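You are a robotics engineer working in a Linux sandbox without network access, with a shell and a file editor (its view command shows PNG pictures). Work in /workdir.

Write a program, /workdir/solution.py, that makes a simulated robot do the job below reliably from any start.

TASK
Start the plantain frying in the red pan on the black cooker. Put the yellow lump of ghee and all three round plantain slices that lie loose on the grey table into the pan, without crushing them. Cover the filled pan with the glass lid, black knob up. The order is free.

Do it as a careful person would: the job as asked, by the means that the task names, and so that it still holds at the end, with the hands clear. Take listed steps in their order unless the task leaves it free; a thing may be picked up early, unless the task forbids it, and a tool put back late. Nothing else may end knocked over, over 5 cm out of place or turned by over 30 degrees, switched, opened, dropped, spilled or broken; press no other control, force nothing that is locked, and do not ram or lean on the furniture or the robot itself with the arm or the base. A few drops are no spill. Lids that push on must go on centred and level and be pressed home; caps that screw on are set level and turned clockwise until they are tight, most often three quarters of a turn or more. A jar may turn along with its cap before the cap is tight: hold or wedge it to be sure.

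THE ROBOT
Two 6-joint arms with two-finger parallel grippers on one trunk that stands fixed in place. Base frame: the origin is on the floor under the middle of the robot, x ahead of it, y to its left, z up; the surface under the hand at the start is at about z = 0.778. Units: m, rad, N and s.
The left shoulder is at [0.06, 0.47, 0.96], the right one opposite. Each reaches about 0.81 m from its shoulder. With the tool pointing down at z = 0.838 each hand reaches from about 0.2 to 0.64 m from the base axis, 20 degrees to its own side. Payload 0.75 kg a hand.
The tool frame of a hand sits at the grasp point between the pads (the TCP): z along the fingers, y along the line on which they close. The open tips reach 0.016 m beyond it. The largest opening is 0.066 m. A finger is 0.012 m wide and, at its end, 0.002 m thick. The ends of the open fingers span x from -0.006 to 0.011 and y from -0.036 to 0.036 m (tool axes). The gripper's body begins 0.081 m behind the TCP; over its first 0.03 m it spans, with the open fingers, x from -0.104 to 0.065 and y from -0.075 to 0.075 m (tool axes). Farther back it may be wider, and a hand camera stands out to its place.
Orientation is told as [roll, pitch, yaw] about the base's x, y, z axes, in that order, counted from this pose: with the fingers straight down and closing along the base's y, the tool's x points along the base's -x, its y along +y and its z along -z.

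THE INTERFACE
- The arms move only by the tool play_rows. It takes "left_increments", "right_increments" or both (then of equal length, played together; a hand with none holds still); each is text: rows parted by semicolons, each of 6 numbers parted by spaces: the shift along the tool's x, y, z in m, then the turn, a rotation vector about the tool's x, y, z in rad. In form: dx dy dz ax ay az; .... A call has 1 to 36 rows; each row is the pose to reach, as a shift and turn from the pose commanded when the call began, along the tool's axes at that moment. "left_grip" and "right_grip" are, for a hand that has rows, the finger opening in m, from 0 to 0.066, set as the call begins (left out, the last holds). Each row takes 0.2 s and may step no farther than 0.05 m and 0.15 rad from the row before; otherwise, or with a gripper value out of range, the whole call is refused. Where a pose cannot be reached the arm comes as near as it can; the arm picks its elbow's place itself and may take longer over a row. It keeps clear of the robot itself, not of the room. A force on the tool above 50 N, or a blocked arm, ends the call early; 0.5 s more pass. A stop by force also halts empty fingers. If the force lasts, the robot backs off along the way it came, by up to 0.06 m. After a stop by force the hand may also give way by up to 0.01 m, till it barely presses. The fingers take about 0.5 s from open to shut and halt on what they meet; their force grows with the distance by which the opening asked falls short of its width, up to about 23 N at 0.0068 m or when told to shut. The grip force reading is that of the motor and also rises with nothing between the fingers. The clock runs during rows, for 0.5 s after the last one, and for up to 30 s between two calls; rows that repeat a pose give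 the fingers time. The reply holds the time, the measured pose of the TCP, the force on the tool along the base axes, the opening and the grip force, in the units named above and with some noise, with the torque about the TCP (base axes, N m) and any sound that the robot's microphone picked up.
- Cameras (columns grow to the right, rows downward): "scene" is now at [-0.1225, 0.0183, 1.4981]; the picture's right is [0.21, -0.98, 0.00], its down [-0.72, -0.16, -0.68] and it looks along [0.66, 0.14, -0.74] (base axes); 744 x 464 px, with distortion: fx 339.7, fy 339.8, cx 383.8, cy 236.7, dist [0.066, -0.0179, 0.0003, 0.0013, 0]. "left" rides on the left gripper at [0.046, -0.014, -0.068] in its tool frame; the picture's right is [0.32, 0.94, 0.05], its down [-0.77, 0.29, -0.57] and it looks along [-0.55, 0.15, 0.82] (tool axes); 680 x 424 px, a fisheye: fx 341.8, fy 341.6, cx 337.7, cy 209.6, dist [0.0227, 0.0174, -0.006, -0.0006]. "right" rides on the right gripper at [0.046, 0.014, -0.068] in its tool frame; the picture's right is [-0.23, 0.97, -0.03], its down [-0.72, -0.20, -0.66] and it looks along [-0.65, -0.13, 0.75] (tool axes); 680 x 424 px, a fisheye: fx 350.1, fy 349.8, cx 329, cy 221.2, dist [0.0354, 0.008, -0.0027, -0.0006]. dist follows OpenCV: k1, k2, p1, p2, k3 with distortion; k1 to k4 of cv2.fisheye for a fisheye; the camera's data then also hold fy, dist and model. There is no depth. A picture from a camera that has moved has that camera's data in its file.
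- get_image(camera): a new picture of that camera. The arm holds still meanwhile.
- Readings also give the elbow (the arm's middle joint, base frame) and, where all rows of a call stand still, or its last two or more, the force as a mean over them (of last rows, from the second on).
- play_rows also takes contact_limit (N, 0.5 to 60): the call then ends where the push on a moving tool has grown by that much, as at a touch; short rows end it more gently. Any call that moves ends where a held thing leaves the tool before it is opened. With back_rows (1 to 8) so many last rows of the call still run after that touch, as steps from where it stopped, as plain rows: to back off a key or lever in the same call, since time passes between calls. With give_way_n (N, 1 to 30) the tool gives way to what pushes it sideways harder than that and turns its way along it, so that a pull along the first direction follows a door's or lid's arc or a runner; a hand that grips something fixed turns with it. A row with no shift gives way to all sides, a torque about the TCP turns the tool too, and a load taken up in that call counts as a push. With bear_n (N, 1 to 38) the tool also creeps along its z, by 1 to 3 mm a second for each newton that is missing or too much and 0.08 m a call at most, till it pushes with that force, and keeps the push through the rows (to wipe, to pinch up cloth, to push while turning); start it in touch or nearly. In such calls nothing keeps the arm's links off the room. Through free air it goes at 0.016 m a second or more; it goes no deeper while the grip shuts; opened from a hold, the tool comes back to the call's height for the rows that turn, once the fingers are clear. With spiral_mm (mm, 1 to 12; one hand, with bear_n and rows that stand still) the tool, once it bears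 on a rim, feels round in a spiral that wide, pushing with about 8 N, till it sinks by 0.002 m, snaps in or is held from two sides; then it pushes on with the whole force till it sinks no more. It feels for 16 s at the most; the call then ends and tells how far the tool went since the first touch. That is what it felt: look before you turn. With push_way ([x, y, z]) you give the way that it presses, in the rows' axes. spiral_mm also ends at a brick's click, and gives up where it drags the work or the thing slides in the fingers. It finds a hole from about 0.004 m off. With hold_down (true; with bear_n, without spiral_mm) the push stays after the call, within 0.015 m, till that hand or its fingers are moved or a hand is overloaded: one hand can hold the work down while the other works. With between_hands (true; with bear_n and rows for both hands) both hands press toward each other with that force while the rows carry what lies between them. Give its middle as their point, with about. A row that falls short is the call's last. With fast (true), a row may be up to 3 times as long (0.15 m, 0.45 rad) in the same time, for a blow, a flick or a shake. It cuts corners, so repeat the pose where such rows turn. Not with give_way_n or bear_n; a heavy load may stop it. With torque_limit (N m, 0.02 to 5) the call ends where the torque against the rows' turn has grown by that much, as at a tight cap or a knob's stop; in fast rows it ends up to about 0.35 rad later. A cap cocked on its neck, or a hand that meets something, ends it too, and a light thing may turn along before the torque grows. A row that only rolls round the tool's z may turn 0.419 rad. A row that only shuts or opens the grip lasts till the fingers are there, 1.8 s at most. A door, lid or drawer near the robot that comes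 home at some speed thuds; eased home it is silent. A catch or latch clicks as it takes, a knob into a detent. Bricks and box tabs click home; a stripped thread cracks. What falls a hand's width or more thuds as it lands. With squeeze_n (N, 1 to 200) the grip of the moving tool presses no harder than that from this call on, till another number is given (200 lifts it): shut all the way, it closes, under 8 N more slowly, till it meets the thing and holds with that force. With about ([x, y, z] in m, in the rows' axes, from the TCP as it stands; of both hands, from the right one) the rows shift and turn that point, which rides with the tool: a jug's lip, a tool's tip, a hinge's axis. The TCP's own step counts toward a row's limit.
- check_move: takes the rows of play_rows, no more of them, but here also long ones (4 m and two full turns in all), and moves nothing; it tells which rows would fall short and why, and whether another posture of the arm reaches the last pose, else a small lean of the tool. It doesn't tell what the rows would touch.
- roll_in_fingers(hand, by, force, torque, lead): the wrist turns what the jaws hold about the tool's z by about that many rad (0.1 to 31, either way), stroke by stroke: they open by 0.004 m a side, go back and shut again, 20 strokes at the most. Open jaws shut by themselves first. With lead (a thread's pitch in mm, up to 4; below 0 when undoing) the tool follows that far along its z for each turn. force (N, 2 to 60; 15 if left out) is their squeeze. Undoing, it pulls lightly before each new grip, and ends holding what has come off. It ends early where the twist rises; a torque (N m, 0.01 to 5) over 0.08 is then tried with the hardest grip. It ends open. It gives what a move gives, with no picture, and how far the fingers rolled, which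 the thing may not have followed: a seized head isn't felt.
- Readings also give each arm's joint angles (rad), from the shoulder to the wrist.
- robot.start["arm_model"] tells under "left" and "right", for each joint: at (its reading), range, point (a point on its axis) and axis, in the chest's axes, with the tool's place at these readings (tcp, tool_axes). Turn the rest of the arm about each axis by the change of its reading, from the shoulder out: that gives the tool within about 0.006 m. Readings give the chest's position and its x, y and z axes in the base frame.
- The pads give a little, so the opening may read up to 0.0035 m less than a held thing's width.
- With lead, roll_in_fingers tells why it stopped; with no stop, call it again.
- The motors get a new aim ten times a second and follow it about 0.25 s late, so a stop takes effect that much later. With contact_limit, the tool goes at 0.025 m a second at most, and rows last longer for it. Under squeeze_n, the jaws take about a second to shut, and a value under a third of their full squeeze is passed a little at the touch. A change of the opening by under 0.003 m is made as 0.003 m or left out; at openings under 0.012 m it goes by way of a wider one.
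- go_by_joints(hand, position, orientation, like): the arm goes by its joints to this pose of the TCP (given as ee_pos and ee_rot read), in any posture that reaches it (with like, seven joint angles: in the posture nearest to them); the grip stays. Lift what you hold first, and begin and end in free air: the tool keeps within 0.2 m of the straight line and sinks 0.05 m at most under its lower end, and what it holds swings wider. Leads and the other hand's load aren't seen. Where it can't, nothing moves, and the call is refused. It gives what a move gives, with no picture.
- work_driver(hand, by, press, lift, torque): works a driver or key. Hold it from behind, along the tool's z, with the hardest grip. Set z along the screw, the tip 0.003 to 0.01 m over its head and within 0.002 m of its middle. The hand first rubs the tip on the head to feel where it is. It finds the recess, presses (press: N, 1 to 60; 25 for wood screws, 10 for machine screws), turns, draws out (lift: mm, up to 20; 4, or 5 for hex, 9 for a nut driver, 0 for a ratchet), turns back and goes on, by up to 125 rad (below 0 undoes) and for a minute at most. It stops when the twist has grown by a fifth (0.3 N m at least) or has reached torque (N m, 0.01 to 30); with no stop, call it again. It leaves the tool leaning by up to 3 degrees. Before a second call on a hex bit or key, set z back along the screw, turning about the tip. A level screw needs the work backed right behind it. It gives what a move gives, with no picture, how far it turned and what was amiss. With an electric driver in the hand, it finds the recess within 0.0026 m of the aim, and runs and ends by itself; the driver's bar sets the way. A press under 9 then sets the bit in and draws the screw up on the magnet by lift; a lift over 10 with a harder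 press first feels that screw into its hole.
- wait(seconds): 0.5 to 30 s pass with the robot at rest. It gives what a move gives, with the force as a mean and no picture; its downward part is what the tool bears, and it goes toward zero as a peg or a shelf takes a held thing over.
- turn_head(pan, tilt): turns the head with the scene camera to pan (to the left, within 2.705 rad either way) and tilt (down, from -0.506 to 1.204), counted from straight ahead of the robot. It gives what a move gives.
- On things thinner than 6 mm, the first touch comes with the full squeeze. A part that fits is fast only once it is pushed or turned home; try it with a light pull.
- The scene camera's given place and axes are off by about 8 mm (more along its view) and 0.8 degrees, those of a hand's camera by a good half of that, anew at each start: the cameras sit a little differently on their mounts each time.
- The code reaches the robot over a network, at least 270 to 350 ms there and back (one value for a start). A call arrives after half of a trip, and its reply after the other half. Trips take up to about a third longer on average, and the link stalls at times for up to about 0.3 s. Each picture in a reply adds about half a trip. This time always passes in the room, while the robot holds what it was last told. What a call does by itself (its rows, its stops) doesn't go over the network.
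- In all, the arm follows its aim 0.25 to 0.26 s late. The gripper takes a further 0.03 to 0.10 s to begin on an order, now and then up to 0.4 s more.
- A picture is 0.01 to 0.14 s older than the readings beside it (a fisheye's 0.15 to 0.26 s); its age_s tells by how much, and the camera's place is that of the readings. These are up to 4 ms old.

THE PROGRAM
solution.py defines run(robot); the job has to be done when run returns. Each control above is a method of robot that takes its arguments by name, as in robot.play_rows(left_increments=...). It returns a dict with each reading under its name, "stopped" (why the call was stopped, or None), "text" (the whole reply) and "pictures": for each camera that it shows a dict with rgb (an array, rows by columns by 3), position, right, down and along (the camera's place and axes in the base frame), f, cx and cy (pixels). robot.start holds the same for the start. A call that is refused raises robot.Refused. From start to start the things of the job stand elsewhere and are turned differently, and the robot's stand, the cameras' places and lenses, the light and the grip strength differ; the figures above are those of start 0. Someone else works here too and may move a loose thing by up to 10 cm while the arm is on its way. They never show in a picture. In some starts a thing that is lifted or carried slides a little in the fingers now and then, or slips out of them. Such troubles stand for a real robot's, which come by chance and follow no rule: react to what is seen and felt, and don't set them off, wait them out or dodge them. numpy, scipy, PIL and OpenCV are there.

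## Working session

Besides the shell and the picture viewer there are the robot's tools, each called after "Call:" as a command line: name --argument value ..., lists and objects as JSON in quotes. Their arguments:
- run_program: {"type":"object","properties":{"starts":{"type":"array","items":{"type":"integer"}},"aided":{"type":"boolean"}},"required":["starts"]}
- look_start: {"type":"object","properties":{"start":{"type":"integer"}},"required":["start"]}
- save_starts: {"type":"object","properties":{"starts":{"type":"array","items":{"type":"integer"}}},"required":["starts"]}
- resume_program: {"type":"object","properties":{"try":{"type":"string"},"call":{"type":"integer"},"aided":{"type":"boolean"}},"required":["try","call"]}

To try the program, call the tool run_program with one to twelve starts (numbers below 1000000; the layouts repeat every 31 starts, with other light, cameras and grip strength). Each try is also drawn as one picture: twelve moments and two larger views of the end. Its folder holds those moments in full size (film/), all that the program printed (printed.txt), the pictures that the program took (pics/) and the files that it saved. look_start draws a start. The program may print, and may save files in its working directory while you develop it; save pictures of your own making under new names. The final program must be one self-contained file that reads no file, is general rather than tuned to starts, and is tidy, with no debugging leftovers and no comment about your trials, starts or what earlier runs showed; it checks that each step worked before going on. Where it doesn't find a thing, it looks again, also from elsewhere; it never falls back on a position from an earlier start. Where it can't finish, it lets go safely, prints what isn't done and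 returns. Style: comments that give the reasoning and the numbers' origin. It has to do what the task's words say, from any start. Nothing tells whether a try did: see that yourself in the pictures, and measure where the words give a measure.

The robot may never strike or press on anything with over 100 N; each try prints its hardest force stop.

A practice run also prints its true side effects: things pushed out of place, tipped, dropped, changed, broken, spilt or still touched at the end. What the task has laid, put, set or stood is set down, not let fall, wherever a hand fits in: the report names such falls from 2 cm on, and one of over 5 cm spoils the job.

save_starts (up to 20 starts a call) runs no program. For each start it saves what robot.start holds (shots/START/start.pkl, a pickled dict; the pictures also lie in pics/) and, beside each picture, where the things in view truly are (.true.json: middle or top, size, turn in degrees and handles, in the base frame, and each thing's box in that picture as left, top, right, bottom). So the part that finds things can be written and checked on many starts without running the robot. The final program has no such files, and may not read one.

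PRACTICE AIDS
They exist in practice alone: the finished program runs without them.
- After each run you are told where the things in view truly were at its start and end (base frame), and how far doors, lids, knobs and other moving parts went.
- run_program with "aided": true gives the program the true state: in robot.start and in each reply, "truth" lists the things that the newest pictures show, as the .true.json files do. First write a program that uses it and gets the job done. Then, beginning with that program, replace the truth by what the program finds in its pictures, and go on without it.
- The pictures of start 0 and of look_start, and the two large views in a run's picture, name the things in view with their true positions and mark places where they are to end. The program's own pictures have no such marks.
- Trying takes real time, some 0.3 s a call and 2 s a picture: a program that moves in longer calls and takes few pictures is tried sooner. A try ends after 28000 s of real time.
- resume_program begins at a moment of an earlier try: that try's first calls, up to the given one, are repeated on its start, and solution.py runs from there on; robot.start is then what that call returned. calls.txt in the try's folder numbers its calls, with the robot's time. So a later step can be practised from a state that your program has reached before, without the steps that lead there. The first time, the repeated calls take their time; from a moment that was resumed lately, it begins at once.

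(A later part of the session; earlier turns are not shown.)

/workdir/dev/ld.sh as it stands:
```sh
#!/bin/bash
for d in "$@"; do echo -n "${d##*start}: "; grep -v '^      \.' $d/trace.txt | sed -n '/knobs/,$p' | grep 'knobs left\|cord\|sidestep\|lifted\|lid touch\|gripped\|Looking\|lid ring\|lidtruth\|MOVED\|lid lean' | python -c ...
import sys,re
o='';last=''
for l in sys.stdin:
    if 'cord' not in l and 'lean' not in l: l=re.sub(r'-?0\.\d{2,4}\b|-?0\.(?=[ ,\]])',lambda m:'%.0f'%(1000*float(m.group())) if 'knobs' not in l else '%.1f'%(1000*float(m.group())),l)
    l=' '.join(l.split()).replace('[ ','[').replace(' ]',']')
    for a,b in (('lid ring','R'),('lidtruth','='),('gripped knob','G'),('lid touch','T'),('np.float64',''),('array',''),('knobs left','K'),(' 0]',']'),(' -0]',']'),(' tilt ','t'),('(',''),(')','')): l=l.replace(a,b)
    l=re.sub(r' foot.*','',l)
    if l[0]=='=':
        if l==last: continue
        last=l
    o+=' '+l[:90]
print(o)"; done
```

Call:
run_program --starts '[78]' --aided true

```text
start 78: the program ran to its end; ended at 496 s after 311 calls; force stops 1, the hardest at 50 N; side effects: none; picture: runs/023_start78/film.png
truly, at the start (base frame, m): ghee lump middle [0.656, -0.071, 0.782]; red kadai pan middle [0.427, 0.022, 0.879], turned -144.0 degrees; plantain slice middle [0.665, -0.15, 0.778]; plantain slice middle [0.65, -0.223, 0.78]; plantain slice middle [0.717, -0.103, 0.778]; glass pan lid middle [0.435, 0.533, 0.804], turned 174.0 degrees; lock key middle [0.334, -0.099, 0.832], slid to -0.0 (shut 0.0, open 0.001); timer key middle [0.358, -0.097, 0.832], slid to -0.0 (shut 0.0, open 0.001); down key middle [0.381, -0.094, 0.832], slid to -0.0 (shut 0.0, open 0.001); induction cooker middle [0.419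, 0.066, 0.803], turned 6.0 degrees
truly, at the end (base frame, m): red kadai pan middle [0.427, 0.021, 0.879], turned -144.0 degrees; glass pan lid middle [0.41, 0.019, 0.929], turned 66.0 degrees; induction cooker cord middle [0.436, 0.524, 0.799]
truly, parts that move: lock key slides from 0 (shut) to 1 (open) mm: -0 at the start, -0 to -0 on the way, -0 at the end; timer key slides from 0 (shut) to 1 (open) mm: -0 at the start, -0 to -0 on the way, -0 at the end; down key slides from 0 (shut) to 1 (open) mm: -0 at the start, -0 to -0 on the way, -0 at the end; up key slides from 0 (shut) to 1 (open) mm: -0 at the start, -0 to -0 on the way, -0 at the end; menu key slides from 0 (shut) to 1 (open) mm: -0 at the start, -0 to -0 on the way, -0 at the end; power key slides from 0 (shut) to 1 (open) mm: -0 at the start, -0 to -0 on the way, -0 at the end; socket switch turns from -8 (shut) to 8 (open) degrees: 8 at the start, 8 to 8 on the way, 8 at the end; kitchen scale tare button slides from 0 (shut) to 2 (open) mm: -0 at the start, -0 to -0 on the way, -0 at the end
Looking again: the right arm halted: stopped in row 1 (right hand): the held thing left the tool; the commanded pose is now the measured one.
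Looking again: the fingers missed a piece of food.
Looking again: the left arm halted: stopped in row 6 (left hand): the force on the tool passed its limit at 50 N (the readings are from after the stop); the commanded pose is now the measured one.
Looking again: the left arm halted: stopped in row 6 (left hand): the arm was blocked; the commanded pose is now the measured one.
```

```bash
cd /workdir; dev/ld.sh runs/023_start78
```

```text
78:  K [[-6.1, -2.6, -0.0], 40.5] cord [-0.1583 -4.1963 0.] lid lean 0.45 swing 0.70 K [[-3.7, -8.0 , 0.0], 40.3] G [0 1 -2] 39 b 2.0 sidestep [-13 36 7] R [-2 -2] = [-5 -2 75]t3 T [-1 -2 2] b 3.8 R [0 0] = [-5 0 53]t3 R [-5 1] = [-8 0 50]t2 R [-8 0] G [0 1] 39 b 2.5 R [-9 -2] = [-10 -1 50]t3 R [-12 -2] Looking again: the left arm halted: stopped in row 6 left hand: the force on the tool pass R [-12 -1] = [-12 0 50]t4 R [-15 -1] G [2 4 -1] 39 b 4.0 R [-15 -2] = [-15 0 50]t4 R [-17 -2] Looking again: the left arm halted: stopped in row 6 left hand: the arm was blocked; the c R [-8 -2] = [-17 -2 50]t6
```

```bash
cd /workdir; cat src/10_head.py src/40_arm.py
```

```text
"""Put the ghee and the plantain slices into the pan and cover it with the lid.

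The right hand moves the food, the left hand the lid. The arms' readings are some degrees
off, so all pictures go into one least-squares map that holds the things' places together
with the cameras' errors. Each thing is looked at again just before it is touched, and each
step is checked in a picture afterwards. Units: m, rad and N, in the base frame.
"""
import contextlib
import itertools

import cv2
import numpy as np
from scipy import ndimage
from scipy.spatial.transform import Rotation

UP = np.array([0.0, 0.0, 1.0])
DOWN = np.diag([-1.0, 1.0, -1.0])       # the tool's axes at roll = pitch = yaw = 0

# Usual sizes of the things. They only start the search; the map measures them anew.
TABLE_Z = 0.778
COOKER_HEIGHT = 0.06
COOKER_SIZE = np.array([0.31, 0.38])
PAN_DEPTH = 0.065
PAN_RADIUS = 0.118                      # inner edge of the steel rim
LID_RADIUS = 0.119                      # middle of the lid's steel band
LID_RISE = 0.004                        # height of that band over the rim, with the lid seated
KNOB_HEIGHT = 0.055                     # middle of the knob's cap over the lid's foot
KNOB_WIDTH = 0.042
FOOD_MIDDLE = 0.006                     # half the thickness of a slice or of the ghee
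FOOD_RADIUS = 0.022
PIECES = 4                              # the ghee and three slices

# The hand, in tool axes.
TIP = np.array([0.003, 0.0, 0.016])     # midway between the fingers' ends
TIP_HALF_WIDTH = 0.005
OPEN = 0.066


class Trouble(Exception):
    """A step could not be done."""


class Bump(Trouble):
    """A hand has met something where it expected free room."""


# ---------------------------------------------------------------- geometry

def unit(vectors):
    return vectors / np.linalg.norm(vectors, axis=-1, keepdims=True)


def turn(vector):
    """Rotation matrix of a rotation vector."""
    return cv2.Rodrigues(np.asarray(vector, float))[0]


def turn_vector(matrix):
    return Rotation.from_matrix(matrix).as_rotvec()


def heading(angle):
    return np.array([np.cos(angle), np.sin(angle), 0.0])


def flat(vector):
    return np.array([vector[0], vector[1], 0.0])


def apart(a, b):
    """Horizontal distance."""
    return float(np.hypot(a[0] - b[0], a[1] - b[1]))


def on_table(places):
    """Whether places lie in the part of the room where the table is sought."""
    return (places[..., 0] > 0.2) & (places[..., 0] < 1.0) & (abs(places[..., 1]) < 0.7)


def attitude(azimuth, lean):
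    """Tool axes with the fingers leaning from straight down toward the azimuth, closing level."""
    angles = np.stack(np.broadcast_arrays(azimuth, np.pi - np.asarray(lean)), -1)
    return Rotation.from_euler("ZY", angles).as_matrix()


def combinations(*ranges):
    return [grid.ravel() for grid in np.meshgrid(*ranges)]


def read_pose(reading, hand):
    axes = Rotation.from_euler("xyz", reading[hand + "_ee_rot"]).as_matrix() @ DOWN
    return np.array(reading[hand + "_ee_pos"], float), axes


def finger_outline(side, opening):
    """Corners of one finger's cross-sections, from its end to its root."""
    # z, middle in x, half width in x, thickness in y, as the hand's silhouette shows them.
    sections = [(0.016, 0.003, 0.005, 0.002), (-0.014, 0.001, 0.014, 0.016),
                (-0.026, 0.001, 0.019, 0.020), (-0.038, 0.0, 0.023, 0.024),
                (-0.048, 0.0, 0.028, 0.025), (-0.068, 0.0, 0.021, 0.026)]
    return np.array([[x + sign * half, side * (opening / 2 + depth), z]
                     for z, x, half, thickness in sections
                     for sign in (1, -1) for depth in (thickness, 0.0)])


# ---------------------------------------------------------------- the arms

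class Arm:
    """One arm's geometry and moves. Targets are true places of the point between the fingertips.

    The shoulder's friction makes a rising hand trail its command by up to 4 cm, a sinking one
    by a few millimetres. So every exact place is approached from above, and lifts are generous.
    """

    def __init__(self, job, hand):
        self.job, self.hand = job, hand
        start = job.reading
        model = start["arm_model"][hand]
        shoulder, elbow, wrist = (np.array(model["point"][i]) for i in (1, 3, 5))
        self.shoulder = shoulder + start["chest position"]
        self.upper, self.fore = np.linalg.norm(elbow - shoulder), np.linalg.norm(wrist - elbow)
        self.wrist = np.array(model["tool_axes"]) @ (wrist - model["tcp"])
        self.least_rise = (np.arcsin((elbow - shoulder)[2] / self.upper)
                           - (model["range"][1][1] - model["at"][1]))
        self.command = read_pose(start, hand)
        self.frictions = []                     # the bearing after each move of a sinking shoulder
        camera, (position, axes) = start["pictures"][hand], self.command
        self.lens = (camera["position"] - position) @ axes
        along, down = (np.array(camera[way]) @ axes for way in ("along", "down"))
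        self.camera_body = self.lens - 0.01 * along
        # The camera's freest line of sight is midway between the fingers, just above their tips.
        self.sight = unit(unit(TIP - self.lens) - 0.12 * down)
        self.rest = None                        # the pose in which what it holds was last supported

    # Geometry; position and axes are the TCP's and may be stacks of them.

    def azimuth(self, place):
        return np.arctan2(place[1] - self.shoulder[1], place[0] - self.shoulder[0])

    def posture(self, position, axes):
        """Elbow, wrist, and by how much the wrist could go farther out."""
        wrist = position + axes @ self.wrist
        span = wrist - self.shoulder
        out, length = unit(span * [1, 1, 0]), np.linalg.norm(span, axis=-1, keepdims=True)
        slope = np.arcsin(span[..., 2:] / length)

        def elbow_at(rise):
            return self.shoulder + self.upper * (np.cos(rise) * out + np.sin(rise) * UP)

        cosine = (self.upper ** 2 + length ** 2 - self.fore ** 2) / (2 * self.upper * length)
        # Reach ends at the shoulder's stop, or with the elbow 0.24 rad short of straight.
        farthest = elbow_at(np.maximum(self.least_rise, slope + 0.12))
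        return (elbow_at(slope + np.arccos(np.clip(cosine, -1, 1))), wrist,
                self.fore - np.linalg.norm(wrist - farthest, axis=-1))

    def reaches(self, position, axes, spare=0.001):
        """In reach, and with the wrist bent down: a straight one can't turn the hand sideways."""
        elbow, wrist, left = self.posture(position, axes)
        under = unit(np.cross(np.cross(UP, wrist - self.shoulder), wrist - elbow))
        return (left > spare) & ((under * axes[..., 2]).sum(-1) > 0.2)

    def bend(self, position, axes):
        """The elbow's angle. Under about 1 rad, the hand bobs by millimetres at every order."""
        length = np.linalg.norm(position + axes @ self.wrist - self.shoulder, axis=-1)
        return 2 * np.arccos(np.minimum(length / (self.upper + self.fore), 1))

    def twists(self, position, axes):
        """Turn and shift of the TCP for one radian of each joint, as columns."""
        elbow, wrist, _ = self.posture(position, axes)
        side, forearm = unit(np.cross(UP, wrist - self.shoulder)), unit(wrist - elbow)
        lines = [(UP, self.shoulder), (side, self.shoulder), (side, elbow), (forearm, wrist),
                 (unit(np.cross(forearm, axes[:, 2])), wrist), (axes[:, 2], wrist)]
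        return np.array([[*axis, *np.cross(axis, position - point)] for axis, point in lines]).T

    def body(self, opening):
        """The hand's outline as balls (x, y, z, radius) in tool axes."""
        points = [*finger_outline(1, opening), *finger_outline(-1, opening)]
        points += itertools.product((-0.021, 0.021), np.linspace(-0.075, 0.075, 11),
                                    (-0.081, -0.1))                                     # rail
        points += itertools.product((-0.104, -0.06), (-0.022, 0.022), (-0.085, -0.12))  # bracket
        balls = [(*point, 0.0) for point in points] + [(*self.camera_body, 0.013)]
        return np.array(balls + [(-0.008, 0.0, z, 0.03) for z in (-0.12, -0.16, -0.2)])

    # Readings.

    def error(self, position, axes):
        world = self.job.map
        return world.arm_error(self.hand, self.twists(position, axes), world.latest.get(self.hand))

    def wrist_error(self):
        position, axes = read_pose(self.job.reading, self.hand)
        twist, shift = self.error(position, axes)
        return shift + (twist - np.eye(3)) @ axes @ self.wrist

    def pose(self):
        """True place of the point between the fingertips, and the tool's true axes."""
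        position, axes = read_pose(self.job.reading, self.hand)
        twist, shift = self.error(position, axes)
        return position + shift + twist @ axes @ TIP, twist @ axes

    @property
    def tip(self):
        return self.pose()[0]

    @property
    def opening(self):
        return self.job.reading[self.hand + "_gripper_width"]

    @property
    def bearing(self):
        """The moment in N m that holds the shoulder up besides its motor: friction and touch.
        Unlike the force reading itself, it is free of the elbow's friction."""
        position, axes = read_pose(self.job.reading, self.hand)
        lever = position + axes @ self.wrist - self.shoulder
        return np.cross(lever, self.job.reading[self.hand + "_force"]) @ unit(np.cross(lever, UP))

    def touches(self):
        """Friction at rest is a quarter more than in motion; 0.9 N m is three times the noise."""
        return self.bearing > 1.25 * np.percentile(self.frictions or [2.5], 75) + 0.9

    # Moves.

    def call(self, rows, **options):
        text = ";".join(" ".join(f"{number:.5f}" for number in row) for row in rows)
        before = self.job.reading[self.hand + "_joint angles"][1]
        self.job.reading = self.job.robot.play_rows(**{self.hand + "_increments": text}, **options)
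        position, axes = read_pose(self.job.reading, self.hand)
        trace('%.1f'%self.job.reading['clock'],self.hand[0],len(rows),'cmd',self.command[0],'err',np.round(1000*(position-self.command[0]),1),np.round(np.degrees(turn_vector(axes@self.command[1].T)),1),'b %.1f'%self.bearing,'w',self.opening,self.job.reading[self.hand+'_grasp_force'],'q',self.job.reading[self.hand+'_joint angles'],self.job.reading['stopped']) #dbg
        astray = (np.linalg.norm(position - self.command[0]) > 0.08
                  or np.linalg.norm(turn_vector(axes.T @ self.command[1])) > 0.22)
        if self.job.reading["stopped"] or astray:
            self.command = position, axes       # the next rows count from where it halted
            reason = self.job.reading["stopped"] or "it fell short"
            kind = Trouble if "held thing" in reason else Bump
            raise kind(f"the {self.hand} arm halted: {reason}")
        if self.job.reading[self.hand + "_joint angles"][1] > before + 0.012:
            self.frictions.append(self.bearing)

    def play(self, position, axes, pace):
        """Go straight to a commanded pose of the TCP, easing in and out; pace 1 is the fastest."""
        while True:
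            start, frame = self.command
            whole = np.concatenate([(position - start) @ frame, turn_vector(frame.T @ axes)])
            # Easing makes the longest row pi / 2 times the mean; rows allow 0.05 m and 0.15 rad.
            rows = max(np.linalg.norm(whole[:3]) / 0.03, np.linalg.norm(whole[3:]) / 0.09) / pace
            share = min(1.0, 35 / max(rows, 1))
            whole *= share
            self.command = start + frame @ whole[:3], frame @ turn(whole[3:])
            ease = 0.5 - 0.5 * np.cos(np.linspace(0, np.pi, int(rows * share) + 2)[1:])
            self.call(ease[:, None] * whole)
            if share == 1.0:
                return

    def resync(self):
        """Rows count from the last command, which drifts where one falls short; this sets it anew."""
        position, axes = self.command
        with contextlib.suppress(self.job.robot.Refused):
            self.job.reading = self.job.robot.go_by_joints(
                hand=self.hand, position=position.tolist(),
                orientation=Rotation.from_matrix(axes @ DOWN).as_euler("xyz").tolist(),
                like=[float(angle) for angle in self.job.reading[self.hand + "_joint angles"]])

    def move(self, tip, axes, pace=1.0):
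        """Bring the fingertips to a place; the hand leans more or less where reach demands it."""
        side = unit(np.cross(tip - self.shoulder, UP))
        for lean in sorted(np.arange(-50, 100) * 0.01, key=abs):
            true_axes = turn(lean * side) @ axes
            position = tip - true_axes @ TIP
            twist, shift = self.error(position, true_axes)
            if self.reaches(position - shift, twist.T @ true_axes):
                return self.play(position - shift, twist.T @ true_axes, pace)
        raise Trouble(f"{np.round(tip, 2)} is out of the {self.hand} arm's reach")

    def nudge(self, shift, pace=0.5):
        """Shift the fingertips a little by waist, shoulder and wrist. The elbow stays, since
        a nearly straight arm would turn each of its millimetres into several in height."""
        position, axes = self.command
        goal = position + axes @ TIP + shift
        for _ in range(4):
            tip, wrist = position + axes @ TIP, position + axes @ self.wrist
            side = unit(np.cross(UP, wrist - self.shoulder))
            lines = [(side, wrist), (side, self.shoulder), (UP, self.shoulder)]
            effect = np.column_stack([np.cross(axis, tip - point) for axis, point in lines])
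            for (axis, point), angle in zip(lines, np.linalg.solve(effect, goal - tip)):
                swing = turn(axis * angle)
                position, axes = point + swing @ (position - point), swing @ axes
        self.play(position, axes, pace)

    def swing_up(self, height, pace=0.5):
        """Raise the command by the shoulder alone, which always stays within reach."""
        position, axes = self.command
        side = unit(np.cross(position + axes @ self.wrist - self.shoulder, UP))
        swing = turn(side * height / apart(position, self.shoulder))
        self.play(self.shoulder + swing @ (position - self.shoulder), swing @ axes, pace)

    def descend(self, goal, beyond=0.0):
        """Sink onto a place in ever shorter steps, each making good the sideways error, and on
        by up to beyond. Ends at a touch, and tells whether there was one."""
        for _ in range(25):
            gap = goal - self.tip
            if gap[2] > beyond - 0.0015:
                return False
            # The arm gives about 1 mm for each newton, so a last step of 3 mm touches lightly.
            sideways = np.clip(flat(gap), -0.012, 0.012) * (gap[2] < -0.003)
            self.nudge(sideways + min(0.6 * gap[2], -0.003) * UP)
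            if self.touches():
                return True
        raise Trouble(f"the {self.hand} hand doesn't come down")

    def grip(self, opening, squeeze):
        self.call(np.zeros((1, 6)), squeeze_n=squeeze,
                  **{self.hand + "_grip": float(np.clip(opening, 0, OPEN))})
```

```bash
cd /workdir; sed -n 1,420p src/50_job.py
```

```text
# ---------------------------------------------------------------- the job

class Job:
    OVER = 0.04         # the last approach comes straight down from this height

    def __init__(self, robot):
        self.robot, self.reading = robot, robot.start
        self.left, self.right = Arm(self, "left"), Arm(self, "right")
        self.map = Kitchen({"left": self.left, "right": self.right})
        for hand in ("left", "right"):
            self.view_of(hand, robot.start)
        self.ghee_yellow = 0.55             # deeper yellow is ghee; set anew once all are seen
        self.held = None                    # the food in the right hand
        self.patience = 20                  # each survey and each mishap with the food uses some up
        self.laid = self.lost = 0           # pieces seen to arrive in the pan, and slipped away

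    # Looking.

    def view_of(self, camera, reply):
        view = View(camera, reply["pictures"][camera], self.reading)
        self.map.place(view)
        if camera != "scene":
            self.map.note_fingertips(view)
            view.mask_fingers()
        return view

    def look(self, camera):
        return self.view_of(camera, self.robot.get_image(camera=camera))

    def look_at(self, arm, target, distance, swing=0.0, lean=0.0):
        """Picture a target just clear of the fingertips, with the hand at a safe height."""
        sight = unit(np.array([-0.36, 0.0, 1.0]))
        for turned, more in itertools.product((swing, 0.0), np.arange(0.0, 1.2, 0.03)):
            axes = attitude(arm.azimuth(target) + turned, lean + more)
            for farther in np.arange(0.0, 0.3, 0.01):
                tip = target - axes @ (arm.lens + (distance + farther) * sight - TIP)
                if tip[2] > self.high(arm) - 0.03:
                    break
            if arm.reaches(tip - axes @ TIP, axes, 0.015):
                self.travel(arm, tip, axes)
                return self.look(arm.hand)
        raise Trouble(f"the {arm.hand} hand can't be pointed at {np.round(target, 2)}")

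    def close_looks(self, arm, target, axes):
        """Pictures of a thing from just short of the pose in which it is to be taken, where the
        arm errs alike, then from farther off. Beyond a lean of 0.65 rad, things hide each other."""
        for nearest, wanted in ((0.16, min(np.arcsin(-axes[2, 0]), 0.65)), (0.23, 0.3)):
            lean, distance = combinations(np.arange(0.0, 1.0, 0.025), np.arange(nearest, 0.3, 0.01))
            poses = attitude(np.arctan2(-axes[0, 1], axes[1, 1]), lean)
            tips = target + poses @ (TIP - arm.lens) - distance[:, None] * (poses @ arm.sight)
            costs = 8 * abs(lean - wanted) + 30 * distance
            best = self.easiest(arm, tips, poses, costs, OPEN, self.map.table)
            print('  close look lean %.2f distance %.2f'%(lean[best],distance[best])) #dbg
            self.travel(arm, tips[best], poses[best])
            yield self.look(arm.hand)

    # Moving about.

    def high(self, arm):
        """The height for travel: 4 cm over the pan's handles, even for a hand that trails its
        command by 4 cm. The left hand allows for the lid, be it in the hand or on the pan."""
        handles = self.map.table + COOKER_HEIGHT + PAN_DEPTH * Kitchen.PAN_PROFILE[-1, 1]
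        return handles + 0.08 + (arm is self.left) * (KNOB_HEIGHT - 0.02)

    def rise(self, arm, pace=1.0):
        """Straight up to that height; the first part by the shoulder, at any reach."""
        if arm.tip[2] < self.high(arm) - 0.07:
            arm.swing_up(0.09, min(pace, 0.5))
        tip, axes = arm.pose()
        if tip[2] < self.high(arm) - 0.045:
            arm.move(flat(tip) + self.high(arm) * UP, axes, pace)

    def travel(self, arm, tip, axes, pace=1.0):
        """Up, across over everything, and down."""
        self.rise(arm, pace)
        if tip[2] < self.high(arm):
            arm.move(flat(tip) + self.high(arm) * UP, axes, pace)
        arm.move(tip, axes, pace)

    def park(self, arm):
        """High in front of its own shoulder, where the hand hides nothing from the head."""
        self.rise(arm)
        arm.move(arm.shoulder * [1, 0.94, 1] + [0.25, 0, 0.24], attitude(0.0, 0.1))
        arm.resync()

    def back_off(self):
        """The cooker's corner can hook into a finger's lattice. So after a bump beside it the
        hand leaves sideways before it rises, and keeps farther off from then on."""
        world, arm = self.map, self.right
        if arm.tip[2] < world.level("cooker") and world.beside_cooker(arm.tip) < 0.1:
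            world.berth += 0.003
            arm.nudge(0.012 * heading(arm.azimuth(arm.tip) - np.pi / 2))

    def let_go(self, arm):
        """Open the fingers; what they still hold is first put back where it last rested."""
        if arm.rest and arm.opening > 0.02:
            tip, axes = arm.rest
            if apart(arm.tip, tip) > 0.1:
                self.travel(arm, tip + self.OVER * UP, axes, 0.6)
            elif np.linalg.norm(arm.tip - tip) > 0.015:
                arm.move(tip + self.OVER * UP, axes, 0.3)
            arm.descend(tip)
        arm.rest = None
        arm.grip(OPEN, 200)

    def easiest(self, arm, tips, axes, costs, opening, floor, but=None, needed=0.0):
        """Index of the pose that best trades its cost against room round the hand."""
        positions = tips - axes @ TIP
        usable = np.flatnonzero(arm.reaches(positions - arm.wrist_error(), axes, 0.002))
        if not len(usable):
            raise Trouble(f"{np.round(tips[0], 2)} is out of the {arm.hand} arm's reach")
        costs = costs + 1.2 * np.maximum(1.05 - arm.bend(positions, axes), 0)
        balls = arm.body(opening)
        fingers = balls[:, 2] > -0.05
        best, least = None, np.inf
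        for batch in np.array_split(usable[costs[usable].argsort()], len(usable) // 400 + 1):
            if costs[batch[0]] > least:
                break
            points = positions[batch, None] + balls[:, :3] @ axes[batch].transpose(0, 2, 1)
            # 2 cm is ample. The fingers' place and the hand's height are known better than the
            # rest, so their room counts more; and the fingers may go right down.
            beside = (self.map.clearance(points, but) - balls[:, 3]) * (1 + 0.5 * fingers)
            above = 2 * (points[..., 2] - floor - balls[:, 3]) + fingers
            rooms = np.minimum(beside, above).min(axis=1)
            shares = np.clip(rooms / 0.02, 1e-6, 1)
            totals = np.where(rooms > needed, costs[batch] + 3 * (1 - shares) ** 2 / shares ** 0.5,
                              np.inf)
            if totals.min() < least:
                best, least = batch[totals.argmin()], totals.min()
                room=beside[totals.argmin()].min(),above[totals.argmin()].min() #dbg
        if best is None:
            raise Trouble(f"the {arm.hand} hand has no room at {np.round(tips[0], 2)}")
        print('  easiest cost %.2f room %.4f %.4f'%(least,*room)) #dbg
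        return best

    # The survey.

    def survey_cooker(self):
        for arm in (self.left, self.right):
            self.park(arm)
            self.look(arm.hand)
        for pan, tilt in ((0.0, 0.8), (-0.25, 0.7), (0.25, 0.9)):
            self.reading = self.robot.turn_head(pan=pan, tilt=tilt)
            view = self.look("scene")
            if self.map.note_pan(view, 0.03) and self.map.find_cooker(view):
                break
        else:
            view = self.look_at(self.right, np.array([0.47, 0.0, self.map.table]), 0.4)
            if not (self.map.note_pan(view, 0.05) and self.map.find_cooker(view)):
                raise Trouble("the pan and the cooker were not found")
        self.map.note_cooker(view, 0.01)
        self.map.solve()

    def look_into_pan(self):
        """Map the pan and its filling. Ghee that still clings to a finger goes in first."""
        world, arm = self.map, self.right
        arm.grip(OPEN, 200)
        for dips in range(4):
            view = self.look_at(arm, world.where(world.pan) - 0.02 * UP, 0.27)
            if not find_clinging(view):
                break
            self.melt_off(find_clinging(view))
        else:
            raise Trouble("food clings to a finger")
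        self.laid += dips > 0
        world.note_pan(view, 0.05)
        world.solve()
        world.place(view)
        world.note_cooker(view, 0.015)
        world.solve()
        world.note_filling(view)

    def missing(self):
        """How many pieces are not in the pan; one that slipped away may have fallen into it."""
        inside = np.clip(len(self.map.filling), self.laid, self.laid + self.lost)
        return max(PIECES - int(inside), 0)

    def survey_food(self):
        """Map the food that is not in the pan; a piece counts once the hand has seen it twice."""
        world, arm = self.map, self.right
        world.food = []
        self.look_into_pan()
        self.park(arm)
        view = self.look("scene")
        world.note_pan(view, 0.006)
        world.note_food(view, 0.0)
        world.solve()
        wanted = self.missing()
        # What the head doesn't see lies behind the cooker or the pan, so the hand looks there.
        corner = flat(world.where(world.cooker)) + world.table * UP
        places = [corner + [x, y, 0] for x, y in ((0.07, 0.02), (0.07, 0.16), (-0.1, -0.03))]
        tried, found = [], []
        while len(found) < wanted and places:
            target = places.pop(0)
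            for swing, lean in ((0.0, 0.0), (0.8, 0.3)):
                view = self.look_at(arm, target, 0.3, swing, lean)
                world.note_food(view, 0.04)
                world.solve()
                world.place(view)
                world.note_cooker(view, 0.01)
                world.solve()
            near = [food for food in world.food
                    if apart(world.where(food.landmark), arm.shoulder) < 0.9]
            found = [food for food in near if len(food.yellows) > 1]
            for food in [food for food in near if food not in found + tried][:len(tried) < 4]:
                tried.append(food)
                places.insert(0, world.where(food.landmark))
        world.food = sorted(found, key=lambda food: apart(world.where(food.landmark), corner))[:wanted]
        self.lost = min(self.lost, PIECES - self.laid - len(world.food))
        if len(world.food) == PIECES:
            self.ghee_yellow = np.mean(sorted(np.median(food.yellows) for food in world.food)[-2:])
        report(self,'survey') #dbg

    # The food.

    def is_ghee(self, food):
        return np.median(food.yellows) > self.ghee_yellow

    def plan_reach(self, food, height, shorts, asides, cost):
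        """Tool axes, and the fingertips' offset from the point under the food. Where reach or
        room is scarce, the tips may stay short of the food's middle or beside it."""
        arm, centre = self.right, self.map.where(food.landmark)
        floor = self.map.level(food.support)
        swings = np.arange(-0.9, 1.3, 0.045)
        widths = np.ptp(attitude(arm.azimuth(centre) + swings, 0)[..., 1] @ food.shape.outline.T, 1)
        i, lean, short, aside = combinations(range(len(swings)), np.arange(0.0, 1.0, 0.025),
                                             shorts, asides)
        axes = attitude(arm.azimuth(centre) + swings[i], lean)
        across = axes[:, :, 1]
        # The tips' lower corners are to rest on the surface. Leaning fingers cross the food's
        # middle height behind their tips, so these go that much ahead.
        offsets = ((0.008 * np.sin(lean) - 0.002 - short)[:, None] * np.cross(across, UP)
                   + aside[:, None] * across + (height + TIP_HALF_WIDTH * np.sin(lean))[:, None] * UP)
        costs = lean + 0.7 * abs(swings[i]) + cost(short, aside, widths[i])
        best = self.easiest(arm, flat(centre) + floor * UP + offsets, axes, costs, OPEN, floor,
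                            but=food, needed=0.009)
        print('  plan swing %.2f lean %.2f short %.3f aside %.3f width %.3f'%(swings[i[best]],lean[best],short[best],aside[best],widths[i[best]])) #dbg
        return axes[best], offsets[best]

    def plan_grasp(self, food):
        def cost(short, aside, width):
            spare = (OPEN - width) / 2 - abs(aside)
            return ((short / 0.006) ** 2 + abs(aside) / 0.015 + 2 * np.maximum(1 - spare / 0.01, 0) ** 2
                    + self.is_ghee(food) * (width - width.min()) / 0.007)   # across its narrow way

        # The tips' leading corners pass the food's middle as long as they are under 7 mm short.
        return self.plan_reach(food, 0.0, np.arange(5) * 0.002, np.arange(-2, 3) * 0.0035, cost)

    def plan_drag(self, food):
        """One open finger is to come down on the food; near its edge, a slice would slip away."""
        return self.plan_reach(food, 0.01, np.arange(11) * 0.002, [-OPEN / 2, OPEN / 2],
                               lambda short, aside, width: (8 * short / food.shape.long) ** 2)

    def sees_in_hand(self, food):
        """Whether the hand's camera sees yellow all over the food's place between the fingers."""
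        view = self.look("right")
        position, axes = view.true_tool
        spots = position + (food.seat + level_grid(np.zeros(3), 0.009, 0.003)) @ axes.T
        seen = view.sees(spots)
        share = (view.sample(yellowness(view), spots)[seen] > 0.085).sum() / max(seen.sum(), 1)
        print('  holds: share %.2f opening %.4f'%(share,self.right.opening)) #dbg
        return share > 0.5

    def aim(self, food, offset):
        return flat(self.map.spot(food)) + self.map.level(food.support) * UP + offset

    def hover(self, food, axes, offset):
        """See that a piece is still there and go over it; gives its width between the fingers."""
        world, arm = self.map, self.right
        for view in self.close_looks(arm, world.spot(food), axes):
            blob = world.note_food(view, 0.02, discover=False).get(food)
            if blob:
                break
        else:
            raise Trouble("a piece of food is no longer where it was")
        world.solve()
        report(self,'hover') #dbg
        # Measured square to the line of sight, the piece's thickness doesn't add to its width.
        sight, rays = world.spot(food) - view.origin, blob.outline - view.origin
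        width = np.ptp(rays @ axes[:, 1] / (rays @ sight)) * (sight @ sight)
        print('  width %.4f ghee %s'%(width,self.is_ghee(food))) #dbg
        arm.move(self.aim(food, offset) + self.OVER * UP, axes, 0.5)
        return width

    def feel_for_table(self, food, offset):
        """The ghee is a low dome that only tips right at the table can hold. So they feel for
        the table, which also corrects the map; if that moves the aim, they come down anew."""
        world, arm = self.map, self.right
        for again in range(3):
            if again:
                arm.swing_up(0.055)
            aim = self.aim(food, offset)
            if not arm.descend(aim, 0.015):
                raise Trouble("the fingertips don't find the table")
            # Pictures give the table's height within 1 cm, an earlier touch within 3 mm.
            felt = any(isinstance(view, Touch) for view in world.sightings)
            if (arm.tip - aim)[2] > (0.007 if felt else 0.014):
                raise Bump("something stops the hand above the table")
            print('  touch at',arm.tip-aim,'b %.1f'%arm.bearing) #dbg
            world.note(Touch("right", self.reading), "touch", None, None)
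            world.solve()
            if apart(arm.tip, self.aim(food, offset)) < 0.004:
                break
        # Tips that press on the table don't slide. This is half of the shoulder's friction,
        # which takes the load off them but doesn't lift them yet.
        arm.swing_up(0.02)
        print('  eased',arm.tip-self.aim(food, offset),'b %.1f'%arm.bearing) #dbg

    def pick(self, food, axes, offset):
        world, arm = self.map, self.right
        width = self.hover(food, axes, offset)
        if food.support == "cooker":            # nothing may press on the cooker's keys
            arm.descend(self.aim(food, offset) + 0.003 * UP)
        else:
            self.feel_for_table(food, offset)
        tip, food.grasp = arm.pose()
        food.seat = TIP + (world.spot(food) - tip) @ food.grasp * [1, 0, 1]
        if not self.sees_in_hand(food):
            raise Trouble("a piece of food is not between the fingers")
        self.held, arm.rest = food, arm.pose()
        world.food.remove(food)
        # The ghee yields even to the lightest force, and a slice does so in time. So the opening
        # stops the fingers too: 3.5 mm for the pads' give, and 2 mm a side to nip the food.
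        # Ghee that lies lengthwise between them is too thin at its ends to be held there.
        nipped = (min(width, food.shape.short + 0.001) if self.is_ghee(food) else width) - 0.0075
        # Tips that still drag on the table get more force, yet less than the 7 N that dent food.
        for squeeze in (1.8, 3.2, 4.5, 4.5):
            arm.grip(nipped, squeeze)
            print('  gripped',arm.tip-self.aim(food, offset),'opening',arm.opening,'b %.1f'%arm.bearing) #dbg
            if arm.opening < nipped + 0.0065:
                break
            arm.swing_up(0.003, 0.1)
        self.look('right') #dbg

    def drag(self, food, axes, offset):
        """Lay a fingertip on a piece that can't be taken where it lies, and draw it out from
        behind the cooker or nearer."""
        world, arm = self.map, self.right
        self.hover(food, axes, offset)
        arm.descend(self.aim(food, offset), 0.0 if self.is_ghee(food) else 0.006)
        world.food = []
        tip=arm.tip;print('  drawn from',arm.tip-self.aim(food, offset),'b %.1f'%arm.bearing);self.look('right') #dbg
        if world.beside_cooker(world.spot(food)) < 0.1:
            arm.nudge(0.06 * heading(arm.azimuth(arm.tip) - np.pi / 2), 0.15)
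            print('  drawn',arm.tip-tip,'b %.1f'%arm.bearing);self.look('right') #dbg
            return
        for _ in range(4):
            # On the way in, the shoulder has to rise, and the piece would bear all its friction.
            # The motor takes most of that over, at about 1 N m for each 4 mm of command.
            arm.swing_up(0.004 * (arm.bearing + 2.0))
            position, axes = arm.command
            arm.play(position - 0.01 * heading(arm.azimuth(position) + 0.5), axes, 0.15)
            print('  drawn',arm.tip-tip,'b %.1f'%arm.bearing) #dbg
        self.look('right') #dbg

    def lift(self):
        """Raise the food slowly by a finger's breadth, and see that it has come along."""
        arm, floor = self.right, self.map.level(self.held.support)
        for _ in range(3):
            if arm.tip[2] < floor + 0.018:
                arm.swing_up(0.03, 0.2)
        if not self.sees_in_hand(self.held):
            self.held = arm.rest = None
            arm.grip(OPEN, 200)
            raise Trouble("the fingers missed a piece of food")

    def plan_laying(self, grasp, seat):
        """A free spot in the pan where the hand can keep the piece nearly level."""
        world, arm = self.map, self.right
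        middle = flat(world.where(world.pan)) + world.level("pan") * UP
        spots = np.concatenate([circle(middle, [0.022, 0.044])[::10].reshape(-1, 3), [middle]])
        index, swing, lean = combinations(range(len(spots)), np.arange(-0.6, 0.7, 0.2),
                                          np.arange(0.0, 0.92, 0.05))
        axes, spots = attitude(arm.azimuth(middle) + swing, lean), spots[index]
        tilt = np.arccos(np.minimum((axes @ grasp[2])[:, 2], 1))
        # Piece and fingertips stay just clear of the floor: pressed on it, they would drag the pan.
        tips = spots + (FOOD_MIDDLE + 0.005 + FOOD_RADIUS * np.sin(tilt))[:, None] * UP
        tips += axes @ (TIP - seat)
        tips[:, 2] = np.maximum(tips[:, 2], middle[2] + 0.008)
        # Spots on the near side are used first: later the hand would have to pass over them.
        costs = (2 * tilt + 0.5 * abs(swing) + 6 * (spots - middle) @ heading(arm.azimuth(middle))
                 - 20 * np.linalg.norm(spots - middle, axis=1))
        for offset in world.filling:
            gaps = np.linalg.norm((spots - middle - offset)[:, :2], axis=1)
            costs += 30 * np.maximum(1 - gaps / (2 * FOOD_RADIUS + 0.016), 0) ** 2
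        best = self.easiest(arm, tips, axes, costs, min(arm.opening + 0.016, OPEN), middle[2])
        print('  lay at',spots[best]-middle,'swing %.2f lean %.2f tilt %.2f'%(swing[best],lean[best],tilt[best])) #dbg
        return tips[best], axes[best]

    def lay(self):
        world, arm, food = self.map, self.right, self.held
        if arm.tip[2] < world.level(food.support) + 0.04:
            self.lift()
        self.rise(arm, 0.6)
        pan = None
        while pan != world.pan:                 # once more if the pan was moved meanwhile
            pan = world.pan
            tip, axes = self.plan_laying(food.grasp, food.seat)
            arm.move(flat(tip) + (self.high(arm) - 0.02) * UP, axes, 0.6)
            world.note_pan(self.look("scene"), 0.006)
            world.solve()
        arrived = self.sees_in_hand(food)
        # Even fingers that look empty open low over the pan, since ghee can cling to one.
        arm.move(tip + self.OVER * UP, axes, 0.6)
        if arrived:
            arm.descend(tip)
        print('  release at',arm.tip-tip,'b %.1f'%arm.bearing) #dbg
        laid, filled = self.laid, len(world.filling)
        self.held = arm.rest = None
        self.lost += 1                          # till it is seen in the pan
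        arm.grip(arm.opening + 0.016, 200)
        self.rise(arm)
        self.look_into_pan()
        if self.laid == laid and not (arrived and len(world.filling) > filled):
            raise Trouble("a piece of food has slipped away")
        self.laid, self.lost = laid + 1, self.lost - 1

    def melt_off(self, side):
        """Rest the ghee that hangs from a finger on the hot pan's floor till it comes away."""
        arm = self.right
```

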